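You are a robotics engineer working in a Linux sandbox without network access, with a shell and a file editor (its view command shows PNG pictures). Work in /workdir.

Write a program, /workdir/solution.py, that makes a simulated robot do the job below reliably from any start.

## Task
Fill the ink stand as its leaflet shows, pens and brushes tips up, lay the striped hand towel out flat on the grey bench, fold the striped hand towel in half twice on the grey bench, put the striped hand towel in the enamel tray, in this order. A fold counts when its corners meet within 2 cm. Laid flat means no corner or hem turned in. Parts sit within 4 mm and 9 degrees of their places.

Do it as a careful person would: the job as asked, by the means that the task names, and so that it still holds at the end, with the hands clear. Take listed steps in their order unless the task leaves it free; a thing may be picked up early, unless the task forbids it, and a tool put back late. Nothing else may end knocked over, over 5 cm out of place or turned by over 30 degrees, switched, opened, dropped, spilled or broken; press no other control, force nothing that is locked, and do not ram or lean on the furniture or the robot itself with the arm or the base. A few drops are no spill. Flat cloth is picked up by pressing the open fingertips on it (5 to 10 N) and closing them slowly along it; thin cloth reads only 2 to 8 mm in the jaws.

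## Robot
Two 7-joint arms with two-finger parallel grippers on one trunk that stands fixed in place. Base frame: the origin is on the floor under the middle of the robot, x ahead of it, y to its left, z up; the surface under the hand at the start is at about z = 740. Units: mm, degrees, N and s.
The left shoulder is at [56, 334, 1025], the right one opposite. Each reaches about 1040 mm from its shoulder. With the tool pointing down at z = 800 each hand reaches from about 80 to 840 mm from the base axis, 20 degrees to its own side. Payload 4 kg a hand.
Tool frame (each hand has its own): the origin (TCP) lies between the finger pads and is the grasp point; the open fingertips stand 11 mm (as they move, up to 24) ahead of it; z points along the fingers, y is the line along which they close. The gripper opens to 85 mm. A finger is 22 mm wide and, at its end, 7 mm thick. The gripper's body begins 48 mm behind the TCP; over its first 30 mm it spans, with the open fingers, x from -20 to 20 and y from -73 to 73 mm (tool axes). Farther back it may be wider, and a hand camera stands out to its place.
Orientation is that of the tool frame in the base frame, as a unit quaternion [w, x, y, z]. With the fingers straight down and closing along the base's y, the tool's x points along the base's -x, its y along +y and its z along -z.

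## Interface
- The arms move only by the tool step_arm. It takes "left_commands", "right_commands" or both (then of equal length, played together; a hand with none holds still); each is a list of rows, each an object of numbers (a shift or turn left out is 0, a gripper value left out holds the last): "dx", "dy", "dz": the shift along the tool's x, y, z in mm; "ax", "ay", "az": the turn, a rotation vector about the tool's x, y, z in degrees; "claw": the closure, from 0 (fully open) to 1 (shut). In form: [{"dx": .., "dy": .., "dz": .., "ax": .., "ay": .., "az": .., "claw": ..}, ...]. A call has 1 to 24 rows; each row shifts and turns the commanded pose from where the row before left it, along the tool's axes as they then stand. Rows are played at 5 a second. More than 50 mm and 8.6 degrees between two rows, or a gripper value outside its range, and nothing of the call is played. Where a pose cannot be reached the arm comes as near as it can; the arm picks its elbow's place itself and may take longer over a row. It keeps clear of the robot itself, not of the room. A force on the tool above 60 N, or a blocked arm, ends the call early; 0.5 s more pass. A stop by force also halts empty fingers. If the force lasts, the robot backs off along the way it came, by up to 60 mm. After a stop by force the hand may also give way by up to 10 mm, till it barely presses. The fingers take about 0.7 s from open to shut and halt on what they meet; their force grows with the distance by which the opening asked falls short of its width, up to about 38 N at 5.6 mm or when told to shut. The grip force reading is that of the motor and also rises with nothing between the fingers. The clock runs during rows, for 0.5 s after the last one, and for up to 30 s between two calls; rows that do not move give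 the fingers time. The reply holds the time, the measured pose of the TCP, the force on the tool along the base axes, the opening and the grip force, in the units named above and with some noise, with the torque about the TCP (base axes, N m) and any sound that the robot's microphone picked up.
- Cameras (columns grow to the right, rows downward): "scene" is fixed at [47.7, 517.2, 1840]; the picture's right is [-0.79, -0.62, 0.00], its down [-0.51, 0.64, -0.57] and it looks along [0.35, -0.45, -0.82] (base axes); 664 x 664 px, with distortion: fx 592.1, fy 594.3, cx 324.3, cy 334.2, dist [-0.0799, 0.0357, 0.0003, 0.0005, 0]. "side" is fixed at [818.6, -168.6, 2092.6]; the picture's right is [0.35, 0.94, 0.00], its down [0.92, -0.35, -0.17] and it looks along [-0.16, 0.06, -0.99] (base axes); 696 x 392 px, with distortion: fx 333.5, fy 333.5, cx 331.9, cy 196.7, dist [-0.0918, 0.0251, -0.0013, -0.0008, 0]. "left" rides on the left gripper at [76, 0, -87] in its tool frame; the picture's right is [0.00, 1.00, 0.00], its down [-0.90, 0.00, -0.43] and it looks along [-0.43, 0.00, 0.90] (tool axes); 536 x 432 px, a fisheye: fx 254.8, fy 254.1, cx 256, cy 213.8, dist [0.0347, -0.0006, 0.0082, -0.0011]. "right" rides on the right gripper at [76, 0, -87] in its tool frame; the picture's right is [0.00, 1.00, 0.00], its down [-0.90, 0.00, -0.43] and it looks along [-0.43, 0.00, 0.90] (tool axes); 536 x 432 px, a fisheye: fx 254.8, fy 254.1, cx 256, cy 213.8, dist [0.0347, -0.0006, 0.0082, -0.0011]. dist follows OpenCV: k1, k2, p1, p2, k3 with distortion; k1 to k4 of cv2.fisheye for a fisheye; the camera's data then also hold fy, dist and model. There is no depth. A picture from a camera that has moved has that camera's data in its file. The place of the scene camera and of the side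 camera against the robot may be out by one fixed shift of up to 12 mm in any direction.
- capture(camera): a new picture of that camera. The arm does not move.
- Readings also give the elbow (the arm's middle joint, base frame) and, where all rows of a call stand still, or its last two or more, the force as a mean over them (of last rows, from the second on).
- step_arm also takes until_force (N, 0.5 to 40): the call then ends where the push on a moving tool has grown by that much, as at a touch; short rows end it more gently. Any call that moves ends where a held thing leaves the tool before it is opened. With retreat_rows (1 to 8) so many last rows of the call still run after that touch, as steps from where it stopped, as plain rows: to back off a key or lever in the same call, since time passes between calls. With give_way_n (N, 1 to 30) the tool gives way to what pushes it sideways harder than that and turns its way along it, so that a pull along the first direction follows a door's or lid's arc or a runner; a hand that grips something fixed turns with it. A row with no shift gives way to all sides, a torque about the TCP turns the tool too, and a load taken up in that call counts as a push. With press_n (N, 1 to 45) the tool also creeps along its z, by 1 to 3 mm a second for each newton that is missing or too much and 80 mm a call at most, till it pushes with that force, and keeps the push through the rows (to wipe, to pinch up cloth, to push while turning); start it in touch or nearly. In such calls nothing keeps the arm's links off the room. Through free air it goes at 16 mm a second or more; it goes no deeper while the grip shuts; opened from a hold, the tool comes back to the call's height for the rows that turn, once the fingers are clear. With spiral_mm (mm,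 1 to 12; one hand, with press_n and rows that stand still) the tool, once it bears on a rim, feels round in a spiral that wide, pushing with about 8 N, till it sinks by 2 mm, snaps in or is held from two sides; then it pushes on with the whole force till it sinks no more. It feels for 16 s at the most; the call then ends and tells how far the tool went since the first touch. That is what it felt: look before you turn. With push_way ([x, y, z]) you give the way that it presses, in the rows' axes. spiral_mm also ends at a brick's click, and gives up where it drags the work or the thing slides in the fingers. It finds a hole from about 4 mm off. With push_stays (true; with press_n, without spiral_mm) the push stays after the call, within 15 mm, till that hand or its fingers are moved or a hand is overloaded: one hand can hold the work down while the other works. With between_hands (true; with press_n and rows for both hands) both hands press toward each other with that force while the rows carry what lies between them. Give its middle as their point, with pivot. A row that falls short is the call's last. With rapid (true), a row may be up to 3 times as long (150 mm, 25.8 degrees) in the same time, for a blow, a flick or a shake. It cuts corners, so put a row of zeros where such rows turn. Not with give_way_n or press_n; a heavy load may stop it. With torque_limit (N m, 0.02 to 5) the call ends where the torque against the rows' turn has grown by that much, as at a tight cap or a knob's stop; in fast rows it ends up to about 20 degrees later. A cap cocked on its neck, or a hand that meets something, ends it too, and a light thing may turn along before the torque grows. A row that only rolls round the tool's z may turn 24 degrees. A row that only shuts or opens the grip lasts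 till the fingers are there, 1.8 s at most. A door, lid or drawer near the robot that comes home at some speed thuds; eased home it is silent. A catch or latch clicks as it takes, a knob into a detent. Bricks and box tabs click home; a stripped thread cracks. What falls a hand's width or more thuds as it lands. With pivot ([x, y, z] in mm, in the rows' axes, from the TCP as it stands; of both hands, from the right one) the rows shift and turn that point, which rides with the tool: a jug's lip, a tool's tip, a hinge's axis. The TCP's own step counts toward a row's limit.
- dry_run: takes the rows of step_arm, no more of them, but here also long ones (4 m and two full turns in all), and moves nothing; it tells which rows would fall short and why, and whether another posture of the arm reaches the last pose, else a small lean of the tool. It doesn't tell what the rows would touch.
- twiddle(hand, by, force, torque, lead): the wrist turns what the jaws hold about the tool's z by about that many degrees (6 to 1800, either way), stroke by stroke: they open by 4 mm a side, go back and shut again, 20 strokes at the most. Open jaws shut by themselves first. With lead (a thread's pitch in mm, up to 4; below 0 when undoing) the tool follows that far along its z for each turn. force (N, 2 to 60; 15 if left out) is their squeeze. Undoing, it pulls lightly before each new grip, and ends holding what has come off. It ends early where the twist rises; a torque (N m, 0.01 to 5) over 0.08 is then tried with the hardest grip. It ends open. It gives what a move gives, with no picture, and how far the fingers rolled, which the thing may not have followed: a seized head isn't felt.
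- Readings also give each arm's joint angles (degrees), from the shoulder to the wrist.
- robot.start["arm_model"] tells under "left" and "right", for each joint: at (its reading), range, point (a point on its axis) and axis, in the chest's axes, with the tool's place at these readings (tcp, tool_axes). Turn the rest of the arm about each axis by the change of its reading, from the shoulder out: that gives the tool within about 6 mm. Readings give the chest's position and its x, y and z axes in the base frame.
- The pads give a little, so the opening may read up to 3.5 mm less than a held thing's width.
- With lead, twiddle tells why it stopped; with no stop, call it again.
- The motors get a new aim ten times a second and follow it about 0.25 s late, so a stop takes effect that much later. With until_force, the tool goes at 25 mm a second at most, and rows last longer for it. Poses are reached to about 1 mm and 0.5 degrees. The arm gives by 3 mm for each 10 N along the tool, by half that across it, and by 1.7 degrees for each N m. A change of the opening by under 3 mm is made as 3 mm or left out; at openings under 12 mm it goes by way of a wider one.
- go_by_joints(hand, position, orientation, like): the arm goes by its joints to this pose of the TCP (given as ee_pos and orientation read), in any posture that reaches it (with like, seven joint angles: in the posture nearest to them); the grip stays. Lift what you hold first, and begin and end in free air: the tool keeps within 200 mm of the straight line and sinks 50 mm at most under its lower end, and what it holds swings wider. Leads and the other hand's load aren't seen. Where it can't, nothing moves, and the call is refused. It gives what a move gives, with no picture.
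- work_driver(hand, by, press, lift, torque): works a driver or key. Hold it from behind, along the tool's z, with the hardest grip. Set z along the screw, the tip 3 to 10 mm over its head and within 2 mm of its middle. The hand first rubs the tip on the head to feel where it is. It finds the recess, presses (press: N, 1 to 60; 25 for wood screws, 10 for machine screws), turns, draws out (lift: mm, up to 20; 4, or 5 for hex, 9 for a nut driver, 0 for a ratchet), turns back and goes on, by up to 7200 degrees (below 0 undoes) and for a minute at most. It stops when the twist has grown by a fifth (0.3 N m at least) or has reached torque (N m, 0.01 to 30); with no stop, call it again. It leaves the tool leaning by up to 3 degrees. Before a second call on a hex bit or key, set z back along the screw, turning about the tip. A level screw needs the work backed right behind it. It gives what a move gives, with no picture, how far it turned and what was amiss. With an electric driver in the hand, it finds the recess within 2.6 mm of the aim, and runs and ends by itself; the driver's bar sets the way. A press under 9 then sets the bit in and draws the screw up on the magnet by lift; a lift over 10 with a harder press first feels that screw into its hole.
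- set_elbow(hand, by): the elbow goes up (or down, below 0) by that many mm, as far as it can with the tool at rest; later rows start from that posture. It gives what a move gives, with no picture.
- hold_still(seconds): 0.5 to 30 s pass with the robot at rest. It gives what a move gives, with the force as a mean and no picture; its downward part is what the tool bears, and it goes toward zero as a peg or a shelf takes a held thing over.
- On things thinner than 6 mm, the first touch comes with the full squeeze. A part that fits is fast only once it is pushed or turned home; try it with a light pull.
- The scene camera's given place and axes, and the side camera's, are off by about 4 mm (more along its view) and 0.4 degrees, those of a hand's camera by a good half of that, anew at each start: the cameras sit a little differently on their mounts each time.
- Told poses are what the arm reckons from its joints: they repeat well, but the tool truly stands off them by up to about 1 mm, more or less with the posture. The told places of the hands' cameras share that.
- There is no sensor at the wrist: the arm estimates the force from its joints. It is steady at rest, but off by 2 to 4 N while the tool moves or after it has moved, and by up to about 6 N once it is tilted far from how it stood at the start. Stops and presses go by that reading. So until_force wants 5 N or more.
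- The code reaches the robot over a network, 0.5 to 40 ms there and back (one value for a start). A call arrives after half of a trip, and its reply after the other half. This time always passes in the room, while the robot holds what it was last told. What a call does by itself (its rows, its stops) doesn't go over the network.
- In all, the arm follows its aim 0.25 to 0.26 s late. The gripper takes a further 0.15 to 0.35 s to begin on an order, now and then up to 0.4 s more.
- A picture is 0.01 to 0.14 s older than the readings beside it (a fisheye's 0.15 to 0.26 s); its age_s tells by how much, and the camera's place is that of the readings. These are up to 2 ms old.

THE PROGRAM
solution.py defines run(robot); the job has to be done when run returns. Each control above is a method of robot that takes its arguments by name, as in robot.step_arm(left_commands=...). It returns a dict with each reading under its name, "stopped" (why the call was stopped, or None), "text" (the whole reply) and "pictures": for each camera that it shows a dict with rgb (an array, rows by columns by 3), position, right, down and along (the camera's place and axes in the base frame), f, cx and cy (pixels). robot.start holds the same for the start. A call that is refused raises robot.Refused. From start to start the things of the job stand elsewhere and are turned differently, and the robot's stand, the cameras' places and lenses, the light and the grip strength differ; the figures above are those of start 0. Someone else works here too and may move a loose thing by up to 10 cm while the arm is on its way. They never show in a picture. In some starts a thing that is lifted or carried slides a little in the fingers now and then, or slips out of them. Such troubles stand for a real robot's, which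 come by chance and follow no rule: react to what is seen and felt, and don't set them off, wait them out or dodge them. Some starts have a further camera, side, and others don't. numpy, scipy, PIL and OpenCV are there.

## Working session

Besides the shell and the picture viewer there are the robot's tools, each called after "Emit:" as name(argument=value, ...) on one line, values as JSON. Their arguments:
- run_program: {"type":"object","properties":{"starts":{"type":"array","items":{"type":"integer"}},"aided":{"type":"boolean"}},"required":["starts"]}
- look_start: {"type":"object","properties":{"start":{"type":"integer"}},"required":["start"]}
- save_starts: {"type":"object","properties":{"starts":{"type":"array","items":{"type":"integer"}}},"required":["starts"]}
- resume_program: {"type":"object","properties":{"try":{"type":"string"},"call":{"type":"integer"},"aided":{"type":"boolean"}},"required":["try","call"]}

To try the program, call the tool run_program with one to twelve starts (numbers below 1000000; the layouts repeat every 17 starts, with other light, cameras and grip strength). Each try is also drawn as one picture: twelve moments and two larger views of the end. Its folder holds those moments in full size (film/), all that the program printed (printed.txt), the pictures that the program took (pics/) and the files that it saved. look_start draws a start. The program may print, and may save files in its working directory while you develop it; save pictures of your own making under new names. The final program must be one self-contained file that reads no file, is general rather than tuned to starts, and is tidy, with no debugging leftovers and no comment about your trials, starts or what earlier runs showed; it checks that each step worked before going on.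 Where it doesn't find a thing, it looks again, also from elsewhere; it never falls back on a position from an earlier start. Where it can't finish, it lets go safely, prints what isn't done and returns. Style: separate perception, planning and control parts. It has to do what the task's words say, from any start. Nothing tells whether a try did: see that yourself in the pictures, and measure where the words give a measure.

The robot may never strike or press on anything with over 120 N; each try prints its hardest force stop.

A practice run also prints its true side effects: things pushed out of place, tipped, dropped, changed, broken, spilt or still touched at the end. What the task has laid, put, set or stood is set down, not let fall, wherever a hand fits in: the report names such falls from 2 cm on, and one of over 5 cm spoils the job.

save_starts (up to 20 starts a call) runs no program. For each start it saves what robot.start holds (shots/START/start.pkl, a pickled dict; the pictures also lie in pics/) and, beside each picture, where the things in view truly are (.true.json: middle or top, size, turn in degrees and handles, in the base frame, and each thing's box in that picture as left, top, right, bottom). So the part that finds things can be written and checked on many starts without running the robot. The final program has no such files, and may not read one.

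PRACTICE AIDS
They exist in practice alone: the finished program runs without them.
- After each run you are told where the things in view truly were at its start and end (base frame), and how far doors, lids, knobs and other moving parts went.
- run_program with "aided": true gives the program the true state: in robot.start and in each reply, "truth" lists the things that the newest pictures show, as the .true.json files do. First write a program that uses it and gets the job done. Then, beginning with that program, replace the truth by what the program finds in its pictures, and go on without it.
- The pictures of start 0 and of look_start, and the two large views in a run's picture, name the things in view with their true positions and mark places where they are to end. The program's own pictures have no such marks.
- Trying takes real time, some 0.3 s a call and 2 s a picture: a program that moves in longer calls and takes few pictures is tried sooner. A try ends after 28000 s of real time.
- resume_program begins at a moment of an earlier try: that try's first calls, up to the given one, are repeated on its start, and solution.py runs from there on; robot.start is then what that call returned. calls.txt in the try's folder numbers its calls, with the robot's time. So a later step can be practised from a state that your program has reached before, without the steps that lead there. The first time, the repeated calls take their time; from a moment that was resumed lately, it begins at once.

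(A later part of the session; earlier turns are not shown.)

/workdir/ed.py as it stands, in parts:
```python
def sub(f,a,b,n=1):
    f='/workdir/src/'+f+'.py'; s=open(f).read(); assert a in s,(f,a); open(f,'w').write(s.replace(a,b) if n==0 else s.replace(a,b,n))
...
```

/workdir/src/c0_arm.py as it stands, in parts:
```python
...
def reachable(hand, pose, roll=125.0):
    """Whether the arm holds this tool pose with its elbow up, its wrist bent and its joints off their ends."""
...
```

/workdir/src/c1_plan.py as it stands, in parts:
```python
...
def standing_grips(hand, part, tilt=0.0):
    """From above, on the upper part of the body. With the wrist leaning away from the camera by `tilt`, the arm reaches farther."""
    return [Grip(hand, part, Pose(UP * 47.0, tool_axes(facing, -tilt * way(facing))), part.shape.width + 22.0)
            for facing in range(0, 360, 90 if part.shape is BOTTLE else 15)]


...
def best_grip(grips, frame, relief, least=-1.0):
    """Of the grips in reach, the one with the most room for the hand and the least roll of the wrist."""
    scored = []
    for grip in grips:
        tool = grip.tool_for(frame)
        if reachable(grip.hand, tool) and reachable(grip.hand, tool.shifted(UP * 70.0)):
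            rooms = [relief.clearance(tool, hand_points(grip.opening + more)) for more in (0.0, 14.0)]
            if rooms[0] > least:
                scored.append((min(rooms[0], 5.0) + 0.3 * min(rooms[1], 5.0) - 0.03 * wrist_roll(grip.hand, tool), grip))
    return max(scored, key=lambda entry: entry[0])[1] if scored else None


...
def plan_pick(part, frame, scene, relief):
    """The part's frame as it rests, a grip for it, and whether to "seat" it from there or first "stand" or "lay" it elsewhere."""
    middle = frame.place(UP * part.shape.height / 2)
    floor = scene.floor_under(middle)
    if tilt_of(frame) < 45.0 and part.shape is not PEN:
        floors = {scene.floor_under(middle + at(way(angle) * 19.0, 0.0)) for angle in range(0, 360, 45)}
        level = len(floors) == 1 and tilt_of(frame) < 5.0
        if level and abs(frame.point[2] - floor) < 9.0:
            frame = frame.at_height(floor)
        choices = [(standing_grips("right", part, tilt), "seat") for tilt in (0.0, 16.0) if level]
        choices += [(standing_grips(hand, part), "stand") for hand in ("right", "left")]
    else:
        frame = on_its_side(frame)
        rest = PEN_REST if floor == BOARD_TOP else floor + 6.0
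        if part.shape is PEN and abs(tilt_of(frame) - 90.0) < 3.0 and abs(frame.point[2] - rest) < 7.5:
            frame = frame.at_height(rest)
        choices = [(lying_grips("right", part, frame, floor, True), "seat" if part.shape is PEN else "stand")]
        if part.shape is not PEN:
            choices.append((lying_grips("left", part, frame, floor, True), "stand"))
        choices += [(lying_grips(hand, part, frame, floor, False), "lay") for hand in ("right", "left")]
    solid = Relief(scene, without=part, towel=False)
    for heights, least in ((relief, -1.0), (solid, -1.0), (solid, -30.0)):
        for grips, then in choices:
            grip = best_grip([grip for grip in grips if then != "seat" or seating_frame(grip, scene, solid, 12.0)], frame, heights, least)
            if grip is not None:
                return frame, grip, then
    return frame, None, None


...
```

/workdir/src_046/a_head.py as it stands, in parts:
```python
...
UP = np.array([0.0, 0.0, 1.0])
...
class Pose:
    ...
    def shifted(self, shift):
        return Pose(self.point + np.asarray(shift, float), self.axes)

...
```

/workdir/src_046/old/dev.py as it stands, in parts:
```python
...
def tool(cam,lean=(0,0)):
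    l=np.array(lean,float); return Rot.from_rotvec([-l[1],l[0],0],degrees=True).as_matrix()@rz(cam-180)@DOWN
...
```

```bash
cd /workdir && python3 - <<'EOF'
from ed import *
sub('c1_plan','choices += [(standing_grips(hand, part), "stand") for hand in ("right", "left")]','choices += [(standing_grips(hand, part, tilt), "stand") for tilt in (0.0, 16.0, 30.0) for hand in ("right", "left")]')
sub('c1_plan','reachable(grip.hand, tool.shifted(UP * 70.0))','reachable(grip.hand, tool.shifted(UP * 45.0))')
EOF
cat src/b4_towel.py src/c2_towel.py
```

```text
# --------------------------------------------------------------------------------------
# Perception: the towel
# --------------------------------------------------------------------------------------

TOWEL_LENGTH, TOWEL_WIDTH = 354.0, 256.0
STRIPE_PERIOD, STRIPE_WIDTH = 44.4, 8.0
CLOTH_Z = BENCH_Z + 1.5


@dataclass
class Corner:
    """A corner of the towel with the ways of its two hems. Stripes run along the short hem; at one end one lies on it."""
    point: np.ndarray
    long: np.ndarray
    short: np.ndarray
    striped: bool
    score: float
    height: float = 0.0
    free: float = 0.0

    def inside(self, along_long, along_short):
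        return self.point + self.long * along_long + self.short * along_short


def grid(first, second):
    return np.stack(np.meshgrid(first, second), -1).reshape(-1, 2).astype(float)


class Cloth:
    """The towel as it shows in one view, seen from above at the level where it lies."""

    def __init__(self, view, scene, middle, level=CLOTH_Z, tray=False):
        self.view = view
        self.plan = plan = Plan([view], middle - [240.0, 330.0], middle + [240.0, 330.0], level, 1.0)
        light, red, blue = np.moveaxis(plan.tones, -1, 0)
        self.stripe = np.clip((blue - red - 0.08) / 0.3, 0.0, 1.0) * (red < 0.0) * (blue + red < 0.2)
        cream = np.maximum((red - blue - 0.03) / 0.08, (light - 0.06) / 0.14) * (red < 0.14) * (blue > -0.17) * (light > -0.7)
        self.cover = np.clip(np.maximum(cream, 2.0 * self.stripe), 0.0, 1.0)
        other = ~plan.seen | (plan.xy[..., 0] < scene.front - 14.0)
        if scene.tray is not None and not tray:
            other |= plan.inside(footprint(scene.tray, TRAY_SIZE + 16.0))
        if scene.stand is not None:
            other |= plan.inside(footprint(scene.stand, STAND_SIZE + 2.0))
        other |= scene.resample(scene.behind, plan)
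        pieces = blobs(opened(closed((self.cover > 0.5) & ~other, 3), 3), 2500)
        self.mask = max(pieces, key=lambda piece: self.stripe[piece].sum(), default=np.zeros_like(other))
        self.mask = ndimage.binary_fill_holes(self.mask)
        self.cover = np.where(shrunk(self.mask, 3), 1.0, self.cover * grown(self.mask, 4)).astype(np.float32)
        self.hidden = grown(other, 2)

    @property
    def area(self):
        return self.plan.area(self.mask)

    def covered(self, points):
        """The share of these points that the towel covers, of those that are in view."""
        seen = self.plan.values(self.hidden, points) < 0.5
        return float((self.plan.values(self.mask, points)[seen] > 0.5).sum() / max(1, seen.sum()))

    def outline(self):
        contours, _ = cv2.findContours(self.mask.astype(np.uint8), cv2.RETR_EXTERNAL, cv2.CHAIN_APPROX_NONE)
        return self.plan.points(max(contours, key=len)[:, 0]) if contours else np.zeros((0, 2))

    def tips(self):
        """Points a little inside the ends that stick out farthest, and last the middle."""
        core = self.plan.xy[shrunk(self.mask, 13)]
        if len(core) == 0:
            return []
        middle, tips = core.mean(0), []
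        ends = [core[np.argmax(core @ way(angle))] for angle in range(0, 360, 15)]
        for end in sorted(ends, key=lambda end: -distance(end, middle)):
            if all(distance(end, tip) > 50.0 for tip in tips):
                tips.append(end)
        return tips + [core[np.linalg.norm(core - middle, axis=1).argmin()]]

    def corner_scores(self, points, longs, shorts, striped):
        """How well bare bench, cloth and stripes lie around each of these would-be corners, from 0 to 1."""
        def mean(image, offsets):
            return self.plan.values(image, points[:, None] + offsets[:, :1] * longs[:, None] + offsets[:, 1:] * shorts[:, None]).mean(1)

        along, across = np.arange(2.0, 31.0, 4.0), np.arange(4.0, 27.0, 5.0)
        first = 0.0 if striped else STRIPE_PERIOD - STRIPE_WIDTH
        bare = 1.0 - np.maximum(self.cover, 0.5 * self.hidden)
        score = mean(bare, grid(along, [-2.5, -6.0])) * mean(bare, grid([-2.5, -6.0], along))
        score *= mean(self.cover, grid(along, [2.0, 5.0])) * mean(self.cover, grid([2.0, 5.0], along))
        score *= 1.0 - mean(self.stripe, grid(np.arange(13.0 if striped else 4.0, 31.0, 3.0), across))
        return score * (0.35 + 0.65 * mean(self.stripe, grid([first + 2.5, first + 5.5], across)))

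    def free_hem(self, corner):
        """How far from a corner its short hem runs along bare bench, with no other layer over it."""
        along = np.arange(6.0, 80.0, 2.0)
        first = 0.0 if corner.striped else STRIPE_PERIOD - STRIPE_WIDTH

        def most(image, offsets):
            return np.max([self.plan.values(image, corner.inside(offset, along[:, None])) for offset in offsets], 0)

        clear = (most(1.0 - self.cover, (-4.0, -8.0, -12.0)) > 0.5) & (most(self.stripe, first + np.arange(-6.0, 15.0, 3.0)) > 0.4)
        return float(along[np.argmin(np.r_[clear[:-1], False])])

    def best_corner(self, point, inward, reach, swing, kinds):
        """The likeliest corner near a point, with its bisector near the heading `inward`."""
        best = None
        for step, turn_step in ((2.0, 5.0), (0.7, 1.7)):
            steps, angles = np.arange(-reach, reach + 0.1, step), inward + np.arange(-swing, swing + 0.1, turn_step)
            points = np.repeat(point + grid(steps, steps), len(angles), 0)
            angles = np.tile(angles, len(steps) ** 2)
            for striped, sense in kinds:
                longs, shorts = way(angles - 45.0 * sense).T, way(angles + 45.0 * sense).T
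                scores = self.corner_scores(points, longs, shorts, striped)
                index = scores.argmax()
                if best is None or scores[index] > best.score:
                    best = Corner(points[index], longs[index], shorts[index], striped, float(scores[index]))
            point, inward, reach, swing, kinds = best.point, heading(best.long + best.short), 1.4, 3.4, [kind_of(best)]
        return best

    def corners(self, least=0.25):
        """The corners that lie free on the bench, the clearest first."""
        outline, found = self.outline(), []
        before, after = np.roll(outline, 16, 0) - outline, np.roll(outline, -16, 0) - outline
        bend = (before * after).sum(1) / (np.linalg.norm(before, axis=1) * np.linalg.norm(after, axis=1) + 1e-6)
        convex = self.plan.values(self.mask, outline + (before + after) / 4) > 0.5 if len(outline) else []
        for index in np.flatnonzero((bend > -0.62) & (bend == ndimage.maximum_filter1d(bend, 21, mode="wrap")) & convex):
            inward = heading(unit(before[index]) + unit(after[index]))
            corner = self.best_corner(outline[index] - way(inward), inward, 6.0, 20.0, [(striped, sense) for striped in (True, False) for sense in (1, -1)])
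            if corner.score > least and all(distance(corner.point, other.point) > 12.0 for other in found):
                found.append(corner)
        return sorted(found, key=lambda corner: -corner.score)


def kind_of(corner):
    return corner.striped, int(np.sign(wrap(heading(corner.short) - heading(corner.long))))


def seen_twice(first, second, corner):
    """The corner where two views agree on it: one that stands off the bench shows at different places in them."""
    near, far = first.view.camera.point, second.view.camera.point
    best = None
    for height in np.arange(0.0, 56.0, 5.0):
        point = near + (at(corner.point, CLOTH_Z) - near) * (1.0 - height / (near[2] - CLOTH_Z))
        shown = far + (point - far) * (far[2] - CLOTH_Z) / (far[2] - point[2])
        other = second.best_corner(shown[:2], heading(corner.long + corner.short), 2.0, 5.0, [kind_of(corner)])
        if best is None or other.score > best.score:
            best = other
    rays = np.array([near - at(corner.point, CLOTH_Z), far - at(best.point, CLOTH_Z)])
    slopes = rays[:, :2] / rays[:, 2:]
    height = float(np.clip((best.point - corner.point) @ (slopes[0] - slopes[1]) / np.sum((slopes[0] - slopes[1]) ** 2), 0.0, 60.0))
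    point = corner.point + slopes[0] * height if height > 9.0 else (corner.point + best.point) / 2
    return Corner(point, corner.long, corner.short, corner.striped, (corner.score + best.score) / 2, height, first.free_hem(corner))


def corner_of(frame, x, y):
    """The corner of an open towel on the side x, y (each 1 or -1) of its frame, which has x along the stripes."""
    point = frame.place([x * TOWEL_WIDTH / 2, y * TOWEL_LENGTH / 2, 0.0])[:2]
    return Corner(point, -y * frame.axes[:2, 1], -x * frame.axes[:2, 0], False, 1.0, 0.0, 78.0)


def open_frame(cloth, corners):
    """If the towel lies open but for a corner or so: its frame, and the sides of the corners that do not lie out."""
    corners = [corner for corner in corners if corner.score > 0.55 and corner.height < 20.0]
    middles = [corner.inside(TOWEL_LENGTH / 2, TOWEL_WIDTH / 2) for corner in corners]
    corners = max(([corner for corner, other in zip(corners, middles) if distance(middle, other) < 35.0] for middle in middles), key=len, default=[])
    if not corners or cloth.area < 0.45 * TOWEL_LENGTH * TOWEL_WIDTH:
        return None, []
    points = np.array([corner.point for corner in corners])
    rough = level_frame(corners[0].inside(TOWEL_LENGTH / 2, TOWEL_WIDTH / 2), BENCH_Z, wrap(heading(corners[0].short), 180.0))
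    sides = np.sign(rough.local(np.c_[points, np.zeros(len(points))])[:, :2])

    def misses(guess):
        placed = guess[:2] + sides * [TOWEL_WIDTH / 2, TOWEL_LENGTH / 2] @ turn_z(guess[2])[:2, :2].T
        return np.r_[(placed - points).ravel(), 0.2 * (guess[2] - rough.yaw)]

    fit = least_squares(misses, [*rough.point[:2], rough.yaw], loss="soft_l1", f_scale=3.0)
    frame = level_frame(fit.x[:2], BENCH_Z, fit.x[2])
    inside = grid(np.linspace(-0.48, 0.48, 20) * TOWEL_WIDTH, np.linspace(-0.48, 0.48, 28) * TOWEL_LENGTH)
    if cloth.covered(frame.point[:2] + inside @ frame.axes[:2, :2].T) < 0.95:
        return None, []
    found = {tuple(side) for side, miss in zip(sides, fit.fun[:-1].reshape(-1, 2)) if np.linalg.norm(miss) < 8.5}
    return frame, [(x, y) for x in (1, -1) for y in (1, -1) if (x, y) not in found]


@dataclass
class Folded:
    """The outline of the folded towel: a frame with x across its long side, its size, and how much of that it fills."""
    frame: Pose
    breadth: float
    depth: float
    filled: float

    @classmethod
    def of(cls, cloth):
        if not cloth.mask.any():
            return None
        middle, angle, breadth, depth = cloth.plan.rectangle(cloth.mask)
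        return cls(level_frame(middle, BENCH_Z, wrap(angle - 90.0, 180.0)), breadth, depth, cloth.area / (breadth * depth))

    def measures(self, breadth, depth, spare):
        """Whether it has about this size: layers that miss each other make it larger."""
        return -10.0 < self.breadth - breadth < spare and -10.0 < self.depth - depth < spare and self.filled > 0.86 and abs(self.frame.yaw) < 25.0


def lies_in_tray(cloth, tray):
    """Whether the stripes show inside the tray alone, on a patch the size of the folded towel."""
    stripes = opened((cloth.stripe > 0.6) & cloth.mask, 1)
    if cloth.plan.area(stripes) < 2.0 * STRIPE_WIDTH * TOWEL_WIDTH / 2:
        return False
    _, _, length, width = cloth.plan.rectangle(stripes)
    outside = stripes & ~cloth.plan.inside(footprint(tray, TRAY_SIZE))
    return bool(cloth.plan.area(outside) < 60.0 and length < 200.0 and width < 160.0)


def corner_merit(corner):
    """How sure a pinch there is to take this corner and nothing else."""
    return corner.score + min(corner.free, 50.0) / 100.0

# --------------------------------------------------------------------------------------
# Planning: the towel
# --------------------------------------------------------------------------------------

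HEM_OPENING, HEM_DEPTH, HEM_OFFSET, CREASE_OFFSET = 44.0, 27.0, 13.0, 22.0
LONG_SPAN = TOWEL_LENGTH - 2 * HEM_OFFSET
PAST_EDGE, EDGE_CLEARANCE, EDGE_LEAN = 20.0, 45.0, 32.0
RIDGE_OPENING, RIDGE_INSET = 78.0, 16.0
TWO_LAYER_GRIP, FOUR_LAYER_GRIP = 3.3, 7.6


def tip_pose(point, facing, lean=(0.0, 0.0)):
    """The tool pose that has the closed fingertips at a point."""
    axes = tool_axes(facing, lean)
    return Pose(np.asarray(point, float) - axes[:, 2] * FINGER_REACH, axes)


def tip_of(pose):
    return pose.place(UP * FINGER_REACH)


def flat_place(relief, scene):
    """The frame of the open towel on the bench, x along its stripes, with the most room for it and the fingers."""
    shares = np.linspace(-0.5, 0.5, 15)
    sides = [(grid([-0.5], shares), 9.0), (grid([0.5], shares), 30.0), (grid(shares, [-0.5, 0.5]), 14.0)]
    rim = np.vstack([points for points, _ in sides]) * [TOWEL_WIDTH, TOWEL_LENGTH]
    wanted = np.concatenate([np.full(len(points), room) for points, room in sides])
    middles = grid(scene.front + TOWEL_WIDTH / 2 + np.arange(4.0, 90.0, 3.0), scene.stand.point[1] + np.arange(-150.0, 200.0, 4.0))
    best = None
    for yaw in np.arange(-16.0, 16.1, 2.0):
        spare = relief.plan.values(relief.room, middles[:, None] + rim @ turn_z(yaw)[:2, :2].T) - wanted
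        scores = -np.log(np.exp(-spare / 6.0).sum(1)) * 6.0 - 0.15 * abs(yaw)
        if best is None or scores.max() > best[0]:
            best = scores.max(), level_frame(middles[scores.argmax()], BENCH_Z, yaw)
    return best[1]


@dataclass
class Hold:
    """A pinch on the towel: where the tool presses, how it shifts while the jaws close, and how far they close."""
    hand: str
    tool: Pose
    opening: float
    shift: np.ndarray
    camera_inward: bool = True
    corner: Corner = None
    tilt: float = 0.0
    grip: float = 0.0

    def pose(self, frame, x, y, height, lean=(0.0, 0.0)):
        """The tool over a point of a frame with its jaws closing along x; y, also of the lean, is towards the hand's own side."""
        side = SIDE[self.hand]
        axes = frame.axes @ turn([0.0, lean[0], 0.0]) @ tool_axes(-90.0 * side * (1.0 if self.camera_inward else -1.0), (0.0, side * (lean[1] + self.tilt)))
        return Pose(frame.place([x, y * side, height]) - axes[:, 2] * FINGER_REACH, axes)

    def near_pose(self, frame, x, y, height, lean=0.0):
        """Close to the robot the wrist has to lean ahead: as little as will do."""
        poses = [self.pose(frame, x, y, height, (more, 0.0)) for more in np.arange(lean, max(lean, 44.0) + 1.0, 2.0)]
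        return next((pose for pose in poses if reachable(self.hand, pose.shifted([-6.0, 0.0, 0.0]), 180.0)), poses[-1])


def pinch_pose(hand, point, facing, opening, relief, scene):
    """A tool with both open fingertips just over the ground, leaning only about the line of its jaws; None if there is none."""
    floor = scene.floor_under(point)
    for tilt in (0.0, 7.0, -7.0, 14.0, -14.0, 21.0, -21.0):
        tool = tip_pose(at(point - way(facing) * 0.3 * tilt, floor + 5.0 + 0.2 * abs(tilt)), facing, way(facing) * tilt)
        fingers = tool.place(box_points((-4, -opening / 2 - 5, FINGER_REACH), (4, opening / 2 + 5, FINGER_REACH)))
        if reachable(hand, tool, 130.0) and fingers[:, 0].min() > scene.front and relief.clearance(tool, hand_points(opening + 2.0)) > 2.0:
            return tool
    return None


def corner_holds(hand, corner, relief, scene):
    """At a corner, closing across its long hem. Where little of it lies free, the outer finger sweeps it up from the bench."""
    depth, shift = (HEM_DEPTH, 0.0) if corner.free > 46.0 else (HEM_DEPTH - 13.0, HEM_OPENING / 2)
    point, holds = corner.inside(HEM_OFFSET, depth), []
    for inward in (True, False):
        tool = pinch_pose(hand, point, heading(corner.long * (1.0 if inward else -1.0)), HEM_OPENING, relief, scene)
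        if tool is not None:
            holds.append(Hold(hand, tool, HEM_OPENING, corner.short * shift, inward, corner))
    return holds


def plain_holds(hand, point, relief, scene):
    """From above on whatever lies there, with the jaws turned any way."""
    pointing = heading(at(point, 0.0) - shoulder(hand))
    tools = [pinch_pose(hand, point, pointing + turned, HEM_OPENING, relief, scene) for turned in (0.0, 45.0, -45.0, 90.0, -90.0)]
    return [Hold(hand, tool, HEM_OPENING, np.zeros(2)) for tool in tools if tool is not None][:1]


def sliding_poses(hand, start, goal, facing, relief):
    """Closed fingertips over two points of the bench, turned alike and as near to `facing` as may be; None if there are none."""
    for lean in (0.0, 10.0, 20.0):
        for turned in (0.0, 45.0, -45.0, 90.0, -90.0, 135.0, -135.0, 180.0):
            poses = [tip_pose(at(point, BENCH_Z + 6.0), facing + turned, (lean, 0.0)) for point in (start, goal)]
            if all(reachable(hand, pose, 130.0) and relief.clearance(pose, hand_points(0.0)) > 2.0 for pose in poses):
                return poses
    return None


def sweeping_poses(hand, corner, facing, relief):
    """From the towel out over a corner, as far as there is room."""
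    choices = (sliding_poses(hand, corner.inside(55.0, 55.0), corner.inside(end, end), facing, relief) for end in (-4.0, 4.0, 12.0))
    return next((poses for poses in choices if poses is not None), None)


def hands_apart(first, second):
    """The least distance between two hands at these tool poses."""
    points = hand_points(HEM_OPENING)
    return float(np.linalg.norm(first.place(points)[:, None] - second.place(points), axis=-1).min())


def raise_route(hold, place, tool):
    """Up from where the tool is, till the towel hangs free from one hand."""
    start = place.local(tip_of(tool))
    return [hold.pose(place, 0.4 * start[0], 0.5 * start[1] * SIDE[hold.hand], 230.0, (0.0, 10.0)),
            hold.pose(place, -5.0, -190.0, 465.0, (0.0, 30.0))]


def draw_route(hold, place):
    """Down towards the hand's own side, so that the towel trails out on the bench."""
    return [hold.pose(place, -5.0, -170.0, 400.0, (0.0, 30.0)), hold.pose(place, 10.0, 255.0, 62.0, (0.0, 10.0))]


def hang_pose(hold, place, span):
    return hold.pose(place, -20.0, span / 2, 285.0, (12.0, 0.0))


def diagonal_route(hold, place, span, away):
    """Lay what hangs between the hands on the bench, going away from the robot or towards it."""
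    if not away:
        return [hold.pose(place, TOWEL_WIDTH / 2, span / 2, 235.0, (5.0, 0.0)), hold.near_pose(place, -100.0, span / 2, 36.0)]
    return [hold.pose(place, -TOWEL_WIDTH / 2 - 35.0, span / 2, 255.0, (22.0, 0.0)),
            hold.pose(place, -TOWEL_WIDTH / 2 - 25.0, span / 2, 212.0, (22.0, 0.0)),
            hold.pose(place, 50.0, span / 2, 58.0, (8.0, 0.0)),
            hold.pose(place, 95.0, span / 2, 36.0, (5.0, 0.0))]


def edge_route(hold, edge, span):
    """From the far side, past a place to look from, to just beyond the bench's front edge."""
    top, end = hold.pose(edge, TOWEL_WIDTH + 22.0, span / 2, 255.0, (5.0, 0.0)), hold.near_pose(edge, -PAST_EDGE, span / 2, 14.0)
    return [top, line_of(hold.hand, top, end, 3)[1], end]


@dataclass
class Drape:
    """How to lift the towel by a crease and lay it down again, drawn out along the x of `end`.

    `start` and `end` are frames with their origin between the hands, which are `span` apart along y; `length` hangs
    below them. The lower hem is sunk by `sink` beyond an `edge` and drawn over it, so that it cannot tuck under.
    """
    start: Pose
    end: Pose
    span: float
    length: float
    lean: float
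    edge: Pose
    sink: float

    OPENING = 22.0

    def low(self, hold):
        """The height of the fingertips' middle when the lower one is just over the ground."""
        return 4.0 + (self.OPENING / 2 + 7.0) * np.sin(np.radians(self.lean)) + 0.1 * abs(hold.tilt)

    def lift_route(self, hold):
        """Up till the towel hangs free, and round to beyond the edge."""
        shift, swing = self.edge.place([-EDGE_CLEARANCE, 0.0, 0.0]) - self.start.point, wrap(self.edge.yaw - self.start.yaw)
        return [hold.pose(level_frame(self.start.point + shift * share, self.edge.point[2], self.start.yaw + swing * share),
                          0.0, self.span / 2, self.length + 42.0, (EDGE_LEAN * share, 0.0)) for share in np.linspace(0.0, 1.0, 5)]

    def lay_route(self, hold):
        half, low, radius = self.span / 2, self.low(hold), self.length - self.sink
        arc = [(-EDGE_CLEARANCE, radius), (0.0, radius), *(way(angle) * radius for angle in (60.0, 35.0))]
        ending = [(-20.0, low + 14.0, self.lean), (0.0, low, self.lean)]
        return [*(hold.pose(self.edge, x, half, height, (EDGE_LEAN, 0.0)) for x, height in arc),
                *(hold.pose(self.end, x, half, height, (lean, 0.0)) for x, height, lean in ending)]

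    def route(self, hold):
        return self.lift_route(hold) + self.lay_route(hold)

    def retreat(self, hold):
        """Off the cloth along the fingers without lifting it, then up."""
        lean = self.lean
        ahead, up = np.sin(np.radians(lean)) * 36.0, np.cos(np.radians(lean)) * 24.0
        return [hold.pose(self.end, ahead, self.span / 2, self.low(hold) + up, (0.8 * lean, 0.0)),
                hold.pose(self.end, 1.2 * ahead, self.span / 2, self.low(hold) + 75.0, (0.5 * lean, 0.0))]

    def spare(self, holds, relief):
        """The room that the hands have at the end, in mm; far below 0 if it is out of reach."""
        body = hand_points(self.OPENING)
        body = body[body[:, 2] < 0.0]
        return min(relief.clearance(pose, body) if reachable(hold.hand, pose, 135.0) else -500.0
                   for hold in holds for pose in self.lay_route(hold)[4:] + self.retreat(hold))


def best_drape(plans, holds, relief):
    """The first of these plans that leaves the hands room, or else the least cramped."""
    return max(plans, key=lambda plan: min(6.0, plan.spare(holds, relief)))


def crease_holds(crease, span, opening, grip, relief):
    """Both hands on a crease that is to be, the left at its near end, with their wrists tilted clear of each other and of things."""
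    body = hand_points(opening)
    body = body[body[:, 2] < 0.0]

    def hold_at(hand, tilt):
        hold = Hold(hand, None, opening, np.zeros(2), hand == "left", None, tilt, grip)
        hold.tool = hold.pose(crease, 0.0, span / 2, 5.0 + 0.1 * abs(tilt))
        return hold

    def merit(holds):
        room = min(relief.clearance(hold.tool, body) if reachable(hold.hand, hold.tool) else -500.0 for hold in holds)
        return min(room, hands_apart(*(hold.tool for hold in holds)) - 18.0, 8.0) - 0.05 * sum(abs(hold.tilt) for hold in holds)

    return max(([hold_at("left", left), hold_at("right", right)] for left in (0.0, 7.0, 14.0, 21.0) for right in (0.0, 7.0, -7.0, -14.0)), key=merit)


def trailing_pose(frame, x, height, lean=0.0):
    """The fingertips over the x of a frame, the jaws closing across it and the camera looking back."""
    axes = frame.axes @ turn([0.0, lean, 0.0]) @ tool_axes(180.0)
    return Pose(frame.place([x, 0.0, height]) - axes[:, 2] * FINGER_REACH, axes)


def leading_end(packet):
    """Where to pinch a ridge into the folded towel's right end, as a frame with x pointing out of that end."""
    return level_frame(packet.frame.place([packet.depth / 2 - TOWEL_WIDTH / 4 - 2.0, RIDGE_INSET - packet.breadth / 2, 0.0]), BENCH_Z, packet.frame.yaw - 90.0)


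def tray_routes(start, tray):
    """Ways to draw the folded towel over the tray's side and across it. It stays low, for hanging free it would curl up."""
    middle = level_frame(tray.point, TRAY_FLOOR, wrap(tray.yaw, 180.0) - 90.0)
    end, routes = TRAY_SIZE[1] / 2 - RIDGE_INSET - 7.0, []
    for aside in sorted((-25.0, 0.0, 25.0), key=lambda aside: abs(aside - middle.local(start.point)[1])):
        across = middle.shifted(middle.axes[:, 1] * aside)
        before = np.clip(across.local(start.point)[0] + 50.0, -135.0, -95.0)
        steps = [(before, 62.0, -20.0), (-70.0, 62.0, -20.0), (25.0, 52.0, -15.0), (end, 30.0, -5.0), (end, 12.0, 0.0)]
        routes.append([trailing_pose(start, 0.0, 56.0, -16.0), *(trailing_pose(across, *step) for step in steps)])
    return routes
```

```bash
cd /workdir && cat src/e3_towel.py
```

```text
class TowelWork:
    """Looking at the towel and taking hold of it, for the three steps that handle it."""

    def __init__(self, worker):
        self.worker, self.hands = worker, worker.hands
        self.holds = {}
        worker.survey()
        self.settle()

    @property
    def scene(self):
        return self.worker.scene

    def settle(self):
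        """Choose where the towel is to lie, from the latest survey."""
        self.solid = Relief(self.scene, towel=False)
        self.place = flat_place(self.solid, self.scene)
        self.edge = level_frame((self.scene.front, self.place.point[1]), BENCH_Z, 0.0)

    def find(self):
        """The towel and its free corners. Where it does not show, the whole bench is looked over again."""
        for aside in (0.0, 45.0, -45.0):
            middle = self.scene.towel_middle()
            if middle is not None:
                cloth, corners = self.inspect("right", middle if distance(middle, self.place.point) > 70.0 else self.place.point[:2])
                if cloth.area > 0.15 * TOWEL_LENGTH * TOWEL_WIDTH:
                    return cloth, corners
            self.worker.survey(aside)
            self.settle()
        raise Unfinished("the towel was not found on the bench")

    def inspect(self, hand, middle):
        """The towel and its free corners, from two looks."""
        cloths = []
        if not self.holds:
            self.worker.make_way_for(hand, Relief(self.scene))
        for aside in (70.0, -20.0):
            pose = viewpoint(hand, self.solid, middle + [0.0, aside * SIDE[hand]], 345.0, 0.0, tilts=(8.0, 20.0))
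            if pose is not None:
                self.worker.reach(hand, pose, Relief(self.scene), opening=85.0)
            cloths.append(Cloth(self.worker.look(hand), self.scene, middle))
        corners = [seen_twice(first, second, corner) for first, second in zip(cloths, cloths[::-1]) for corner in first.corners()]
        corners.sort(key=lambda corner: -corner.score)
        corners = [corner for index, corner in enumerate(corners) if all(distance(corner.point, other.point) > 15.0 for other in corners[:index])]
        self.scene.towel_seen(cloths[-1])
        note("inspect", hand, cloths[-1], corners)
        return cloths[-1], corners

    def easiest(self, holds, route_for):
        """Of several holds for one hand, the one that strains the arm least on the route to come."""
        def strain(hold):
            path = path_through(hold.hand, [hold.tool, hold.tool, *route_for(hold)])
            return max(-2.0, self.hands.arms[hold.hand].best_posture(self.hands.joints(hold.hand), path, self.solid.wall)[1])

        return min(holds, key=strain) if len(holds) > 1 else holds[0]

    def holding(self, hand):
        return hand in self.holds and 0.5 < self.hands.opening(hand) < 30.0

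    def take(self, holds, route_for):
        """Pinch the towel with one hand or both; tell whether all have hold."""
        hands, relief = self.hands, Relief(self.scene)
        if len(holds) == 1 and not self.holds:
            self.worker.make_way_for(holds[0].hand, relief)
        for hold in sorted(holds, key=lambda hold: hold.hand != "right"):
            above = hold.tool.shifted(UP * (35.0 if hold.corner else 75.0))
            if not self.worker.reach(hold.hand, above, relief, opening=hold.opening, then=[hold.tool, *route_for(hold)]):
                return False
        held = self.worker.pinch({hold.hand: hold.tool for hold in holds}, holds[0].opening, {hold.hand: hold.shift for hold in holds}, holds[0].grip)
        self.holds.update({hold.hand: hold for hold in holds})
        note("took", {hold.hand: (hands.opening(hold.hand), hold.corner and (hold.corner.free, kind_of(hold.corner)[1] * SIDE[hold.hand])) for hold in holds})
        return held

    def carry(self, route_for, step=25.0, **options):
        """Take every holding hand along its route; tell whether they all got there with the towel."""
        stopped = self.hands.follow({hand: route_for(hold) for hand, hold in self.holds.items()}, step=step, **options)
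        self.scene.towel_moved(self.place)
        return stopped is None and all(map(self.holding, self.holds))

    def shake(self, swing):
        """Loosen the folds of the hanging towel."""
        aim = dict(self.hands.aim)
        return self.carry(lambda hold: [aim[hold.hand].shifted(np.multiply(swing, share)) for share in (1, -1, 1, -1, 1, -1, 0, 0)], 140.0, rapid=True)

    def let_go(self, *hands):
        if hands:
            self.hands.stay(hands, 2, opening=30.0)
            self.hands.follow({hand: [self.hands.aim[hand].shifted(UP * 60.0 - self.hands.aim[hand].axes[:, 2] * 30.0)] for hand in hands}, step=25.0)
        for hand in hands:
            del self.holds[hand]

    def give_up_holds(self):
        """Whatever still hangs from the hands is first laid in the middle of its place."""
        hands, place = self.hands, self.place
        for _ in range(3):
            self.let_go(*[hand for hand in self.holds if not self.holding(hand)])
            tips = [tip_of(hands.aim[hand]) for hand in self.holds]
            if all(tip[2] < BENCH_Z + 30.0 and tip[0] > self.scene.front + 10.0 for tip in tips):
                break
            if len(tips) == 2:
                span = distance(*tips) - 15.0
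                self.carry(lambda hold: [*diagonal_route(hold, place, span, True)[:-1], hold.pose(place, 85.0, span / 2, 20.0)])
                continue
            self.worker.make_way_for(next(iter(self.holds)), Relief(self.scene))
            drawn_out = tips[0][2] < BENCH_Z + 70.0 and tips[0][0] > self.scene.front + 30.0
            self.carry(lambda hold: ([] if drawn_out else raise_route(hold, place, hands.aim[hold.hand]) + draw_route(hold, place))
                       + [hold.pose(place, 20.0, 150.0, 18.0, (10.0, 0.0))])
        self.let_go(*self.holds)


class Spreader:
    """The second step: find the two corners of a long hem, let the towel hang from them and lay it out."""

    def __init__(self, work):
        self.work, self.hands = work, work.hands
        self.diagonal_end = None

    def run(self):
        """The frame of the towel once it lies flat on the bench."""
        work, slides, sweeps, setbacks, pair = self.work, 0, 0, 0, None
        for _ in range(24):
            cloth, corners = work.find()
            frame, missing = open_frame(cloth, corners)
            note("open", frame, missing)
            if frame is not None:
                outline, wanted = (footprint(each, (TOWEL_WIDTH, TOWEL_LENGTH)) for each in (frame, work.place))
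                off = np.linalg.norm(outline - wanted, axis=1).max()
                if slides < 3 and off < 170.0 and (outline[:, 0].min() < work.scene.front + 2.0 or (missing and off > 22.0)):
                    self.slide(frame, work.place.shifted([3.0, 0.0, 0.0]))
                    slides += 1
                    continue
                if not missing:
                    return frame
                if sweeps < len(missing):
                    self.sweep_out(frame, *missing[sweeps % len(missing)])
                    sweeps += 1
                    continue
                corners = self.hem_with(frame, *missing[0])
            slides = sweeps = 0
            setbacks += frame is None
            corners = [corner for corner in corners if corner.score > 0.55 and corner.height < 14.0 and (frame is not None or setbacks % 4)]
            pair = self.long_pair(corners) if frame is not None or pair is None else None
            if pair is None:
                self.work_from_one_corner(cloth, corners)
            elif work.take(pair, self.spread_route):
                self.stretch_and_lay()
            work.give_up_holds()
        raise Unfinished("the towel is not laid out flat")

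    @staticmethod
    def hem_with(frame, x, y):
        """The ends of a long hem, of which the one at y is turned in. Laid anew over the bench's edge, a corner that
        was turned under is scraped open or comes to lie on top."""
        turned, other = corner_of(frame, x, y), corner_of(frame, x, -y)
        turned.point, turned.striped = turned.inside(36.0, 0.0), True
        return [turned, other]

    def spread_route(self, hold):
        return [hang_pose(hold, self.work.place, LONG_SPAN), *edge_route(hold, self.work.edge, LONG_SPAN)]

    def long_pair(self, corners):
        """Holds for both hands on two corners whose long hems point at each other."""
        work, pairs = self.work, []
        for left in corners:
            for right in corners:
                across = left.point - right.point
                skew = max(angle_between(right.long, across), angle_between(left.long, -across))
                if left.striped != right.striped and 160.0 < np.linalg.norm(across) < TOWEL_LENGTH + 12.0 and across[1] > 0.5 * abs(across[0]) and skew < 60.0:
                    pairs.append((0.01 * skew - left.score - right.score, left, right))
        for _, left, right in sorted(pairs, key=lambda pair: pair[0]):
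            holds = [corner_holds(hand, corner, work.solid, work.scene) for hand, corner in zip(HANDS, (left, right))]
            if all(holds):
                pair = [work.easiest(choices, self.spread_route) for choices in holds]
                if hands_apart(pair[0].tool, pair[1].tool) > 35.0:
                    return pair
        return None

    def work_from_one_corner(self, cloth, corners):
        """The right hand keeps one corner while the left tries others. Drawn out, the towel ends in a corner;
        stretched between those two and laid down, it shows the other two."""
        work, place = self.work, self.work.place

        def route(hold):
            return raise_route(hold, place, hold.tool) + draw_route(hold, place) + self.spread_route(hold)

        choices = [corner_holds("right", corner, work.solid, work.scene) for corner in sorted(corners, key=lambda corner: -corner_merit(corner))]
        choices += [plain_holds("right", point, work.solid, work.scene) for point in cloth.tips()]
        anchor = next((work.easiest(holds, route) for holds in choices if holds), None)
        if anchor is None or not work.take([anchor], route) or not work.carry(lambda hold: raise_route(hold, place, hold.tool), 30.0):
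            return
        if not work.shake([0.0, 45.0, 40.0]) or not work.carry(lambda hold: draw_route(hold, place), 30.0) or anchor.corner is None or self.hands.opening("right") > 4.5:
            return
        self.diagonal_end = None
        for _ in range(3):
            second = self.second_hold(anchor, *work.inspect("left", place.point[:2]))
            if second is None:
                return
            if not work.take([second], self.spread_route):
                work.let_go(*work.holds.keys() & {"left"})
            elif not self.stretch_and_lay():
                return

    def second_hold(self, anchor, cloth, corners):
        """A hold for the left hand on the other corner of the held hem, or else on the far end of the towel."""
        work, held = self.work, self.hands.aim["right"]
        others = [corner for corner in corners if corner.striped != anchor.corner.striped and corner.score > 0.5 and corner.height < 14.0]
        others.sort(key=lambda corner: (distance(corner.point, held.point) > TOWEL_LENGTH + 5.0) - corner_merit(corner))
        tips = sorted(cloth.tips(), key=lambda point: -distance(point, held.point))
        if self.diagonal_end is not None:
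            others = [corner for corner in others if distance(corner.point, self.diagonal_end) > 75.0]
            tips = [point for point in tips if distance(point, self.diagonal_end) > 75.0]
        choices = [corner_holds("left", corner, work.solid, work.scene) for corner in others]
        choices += [plain_holds("left", point, work.solid, work.scene) for point in tips[:2]]
        choices = [[hold for hold in holds if hands_apart(hold.tool, held) > 35.0 and distance(hold.tool.point, held.point) > 170.0] for holds in choices]
        return next((work.easiest(holds, self.spread_route) for holds in choices if holds), None)

    def stretch(self):
        """Lift the towel, pull it taut and shake it; the span between the hands, or None."""
        work, hands, place = self.work, self.hands, self.work.place
        span = np.clip(distance(hands.aim["left"].point, hands.aim["right"].point) - 25.0, 235.0, 370.0)
        if not work.carry(lambda hold: [hang_pose(hold, place, span)]):
            return None
        hands.rest()
        work.carry(lambda hold: [hang_pose(hold, place, 435.0)], 5.0, until_force=6.0)
        span = distance(tip_of(hands.pose("left")), tip_of(hands.pose("right"))) - 6.0
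        note("stretched", span)
        if all(map(work.holding, HANDS)) and work.carry(lambda hold: [hang_pose(hold, place, span - 35.0)]) and work.shake([50.0, 0.0, 35.0]):
            note("shaken")
            return span
        return None

    def stretch_and_lay(self):
        """Lay down what the hands hold. Unless it was a long hem, the right hand keeps its hold and True is returned."""
        work, place = self.work, self.work.place
        span = self.stretch()
        if span is None:
            return False
        if -55.0 < span - LONG_SPAN < 35.0:
            if not work.carry(lambda hold: edge_route(hold, work.edge, span)[:2]):
                return False
            if self.trails_open():
                self.lay_over_edge(span)
                return False
        away = kind_of(work.holds["right"].corner)[1] < 0
        if not work.carry(lambda hold: [hang_pose(hold, place, span), *diagonal_route(hold, place, span, away)]):
            return False
        self.diagonal_end = tip_of(self.hands.aim["left"]) if span > LONG_SPAN + 35.0 else None
        work.let_go("left")
        return True

    def trails_open(self):
        """Whether the whole lower hem trails far behind the hands, so that the towel will stay on the bench when let go."""
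        for hand in HANDS:
            tip = tip_of(self.hands.aim[hand])[:2]
            cloth = Cloth(self.work.worker.look(hand), self.work.scene, tip + [60.0, -100.0 * SIDE[hand]])
            wide = cloth.covered(tip + grid([50.0, 65.0, 80.0], -SIDE[hand] * np.array([35.0, 90.0, 150.0]))) > 0.9
            note("trail", hand, cloth, wide, [int(cloth.plan.xy[:, 0, 0][cloth.mask[:, int(cloth.plan.cells(tip - [0, SIDE[hand] * y])[0])]].max(initial=0) - tip[0]) for y in (35, 90, 150)])
            if not wide:
                return False
        return True

    def lay_over_edge(self, span):
        """A pinched hem stays turned in. Let go over the bench's edge it falls open; the towel is slid back later."""
        work = self.work
        if work.carry(lambda hold: edge_route(hold, work.edge, span)[2:]):
            self.hands.stay(HANDS, 4, opening=34.0)
            self.hands.follow({hand: [self.hands.aim[hand].shifted(UP * 50.0)] for hand in HANDS}, step=20.0)
            work.holds.clear()
            note("released")

    def slide(self, frame, goal):
        """Draw the open towel from one frame to another under the closed fingertips of both hands."""
        work, hands, poses = self.work, self.hands, {}
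        for hand in HANDS:
            spot = [TOWEL_WIDTH / 2 - 45.0, SIDE[hand] * (TOWEL_LENGTH / 2 - 48.0), 0.0]
            poses[hand] = sliding_poses(hand, frame.place(spot), goal.place(spot), facing_and_lean(hand, hands.aim[hand].axes)[0], work.solid)
        for hand in HANDS[::-1]:
            if poses[hand] is None or not work.worker.reach(hand, poses[hand][0].shifted(UP * 25.0), work.solid, opening=0.0, then=poses[hand]):
                return
        hands.follow({hand: poses[hand][:1] for hand in HANDS}, until_force=8.0)
        hands.stay(HANDS, 4, press_n=6.0)
        hands.follow({hand: [hands.aim[hand].shifted(end.point - start.point)] for hand, (start, end) in poses.items()}, step=10.0, press_n=6.0)
        hands.follow({hand: [hands.aim[hand].shifted(UP * 40.0)] for hand in HANDS}, step=20.0)
        hands.forget_press(HANDS)
        note("slid")

    def sweep_out(self, frame, x, y):
        """One hand pins the towel while the other strokes outward just above it, to turn back a corner that lies on top."""
        work, hands = self.work, self.hands
        hand, other = HANDS if y > 0 else HANDS[::-1]
        pin = frame.place([0.0, -y * (TOWEL_LENGTH / 2 - 60.0), 0.0])
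        poses = {other: sliding_poses(other, pin, pin, 0.0, work.solid), hand: sweeping_poses(hand, corner_of(frame, x, y), 0.0, work.solid)}
        for each in HANDS[::-1]:
            if poses[each] is None or not work.worker.reach(each, poses[each][0].shifted(UP * 25.0), work.solid, opening=0.0, then=poses[each]):
                return
        for each in (other, hand):
            hands.move(each, poses[each][0].shifted(-UP * 8.0), until_force=7.0)
        start, end = (pose.at_height(hands.pose(hand).point[2] + 2.0) for pose in poses[hand])
        hands.move(hand, start, end, step=10.0)
        hands.follow({each: [hands.aim[each].shifted(UP * 40.0)] for each in HANDS}, step=20.0)
        note("swept")


class Folder:
    """The last two steps. A fold is made by lifting the towel at its middle line and laying it down again."""

    def __init__(self, work):
        self.work, self.hands = work, work.hands

    def run(self, flat):
        """Tell whether the towel lies in the tray, folded twice."""
        solid = self.work.solid
        crease, span = level_frame(flat.point, BENCH_Z, flat.yaw + 90.0), TOWEL_WIDTH - 2 * HEM_OFFSET
        half = self.fold(crease, crease_holds(crease, span, HEM_OPENING, 0.0, solid), span, TOWEL_LENGTH / 2, 63.0)
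        if half is None or not half.measures(TOWEL_WIDTH, TOWEL_LENGTH / 2, 99.0):
            return False
        span = TOWEL_LENGTH / 2 - HEM_OFFSET - CREASE_OFFSET
        crease = level_frame(half.frame.place([half.depth / 2 - CREASE_OFFSET - span / 2, 0.0, 0.0]), BENCH_Z, half.frame.yaw + 90.0)
        packet = self.fold(crease, crease_holds(crease, span, 50.0, TWO_LAYER_GRIP, solid), span, TOWEL_WIDTH / 2, 50.0)
        return packet is not None and packet.measures(TOWEL_LENGTH / 2, TOWEL_WIDTH / 2, 99.0) and self.put_in_tray(packet)

    def fold(self, crease, holds, span, depth, sink):
        """The hands turn the towel in the air, so that it ends with the new crease away from the robot. Return its outline, or None."""
        work, edge = self.work, self.work.edge
        plan = best_drape([Drape(crease, edge.shifted([depth + ahead, 0.0, 0.0]), span - 2.0, depth - 14.0, lean, edge, sink)
                           for lean in (40.0, 34.0, 28.0, 22.0, 15.0) for ahead in (6.0, -6.0)], holds, work.solid)
        note("fold plan", [hold.tilt for hold in holds], plan.lean, plan.end, plan.spare(holds, work.solid))
        if not self.take_all_layers(holds, plan.route) or not work.carry(plan.route, 20.0):
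            return None
        note("fold laid", plan.lean)
        self.hands.stay(HANDS, 2, opening=plan.OPENING)
        self.hands.follow({hand: plan.retreat(hold) for hand, hold in work.holds.items()}, step=15.0)
        work.holds.clear()
        return self.outline(plan.end.place([10.0 - depth / 2, 0.0, 0.0]))

    def take_all_layers(self, holds, route_for):
        """A pinch that reads too thin is spread out and made anew."""
        work = self.work
        for _ in range(3):
            if work.take(holds, route_for):
                return True
            if not work.holds:
                break
            work.worker.unpinch(list(work.holds), holds[0].opening)
            work.holds.clear()
        return False

    def look_down(self, point):
        work = self.work
        return work.worker.look_down("right", point, 345.0, Relief(work.scene), facing=0.0, tilts=(8.0, 20.0)) or work.worker.look("right")

    def outline(self, middle):
        """The folded towel as it lies about `middle`."""
        cloth = Cloth(self.look_down(middle), self.work.scene, middle[:2], BENCH_Z + 5.0)
        self.work.scene.towel_seen(cloth)
        folded = Folded.of(cloth)
        note("fold seen", cloth, folded and folded.frame, folded and folded.breadth, folded and folded.depth, folded and 100 * folded.filled)
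        return folded

    def look_at_tray(self):
        """Update the tray's frame from a look at it, or else from a survey."""
        work = self.work
        for aside in (0.0, 45.0, -45.0):
            tray = work.scene.tray
            if tray is not None:
                tray = find_tray(Plan.around([self.look_down(tray.point)], tray.point, 250.0, BENCH_Z + 20.0, 2.0))
            if tray is not None:
                work.scene.tray = tray
                return
            work.worker.survey(aside)
        if work.scene.tray is None:
            raise Unfinished("the enamel tray was not found")

    def put_in_tray(self, packet):
        """The folded towel is pinched at one end and drawn into the tray."""
        work, hands = self.work, self.hands
        self.look_at_tray()
        tray, start = work.scene.tray, leading_end(packet)
        hold = Hold("right", trailing_pose(start, 0.0, 12.0), RIDGE_OPENING, np.zeros(2), grip=FOUR_LAYER_GRIP)
        routes = tray_routes(start, tray)
        route = next((route for route in routes if all(reachable("right", pose, 135.0) for pose in route)), routes[-1])
        if not self.take_all_layers([hold], lambda _: route) or not work.carry(lambda _: route, 15.0):
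            return False
        work.worker.unpinch(["right"], RIDGE_OPENING)
        work.holds.clear()
        cloth = Cloth(self.look_down(tray.point), work.scene, tray.point[:2], TRAY_FLOOR + 8.0, tray=True)
        note("fold seen", cloth, "in tray", tray, lies_in_tray(cloth, tray))
        return lies_in_tray(cloth, tray)
```

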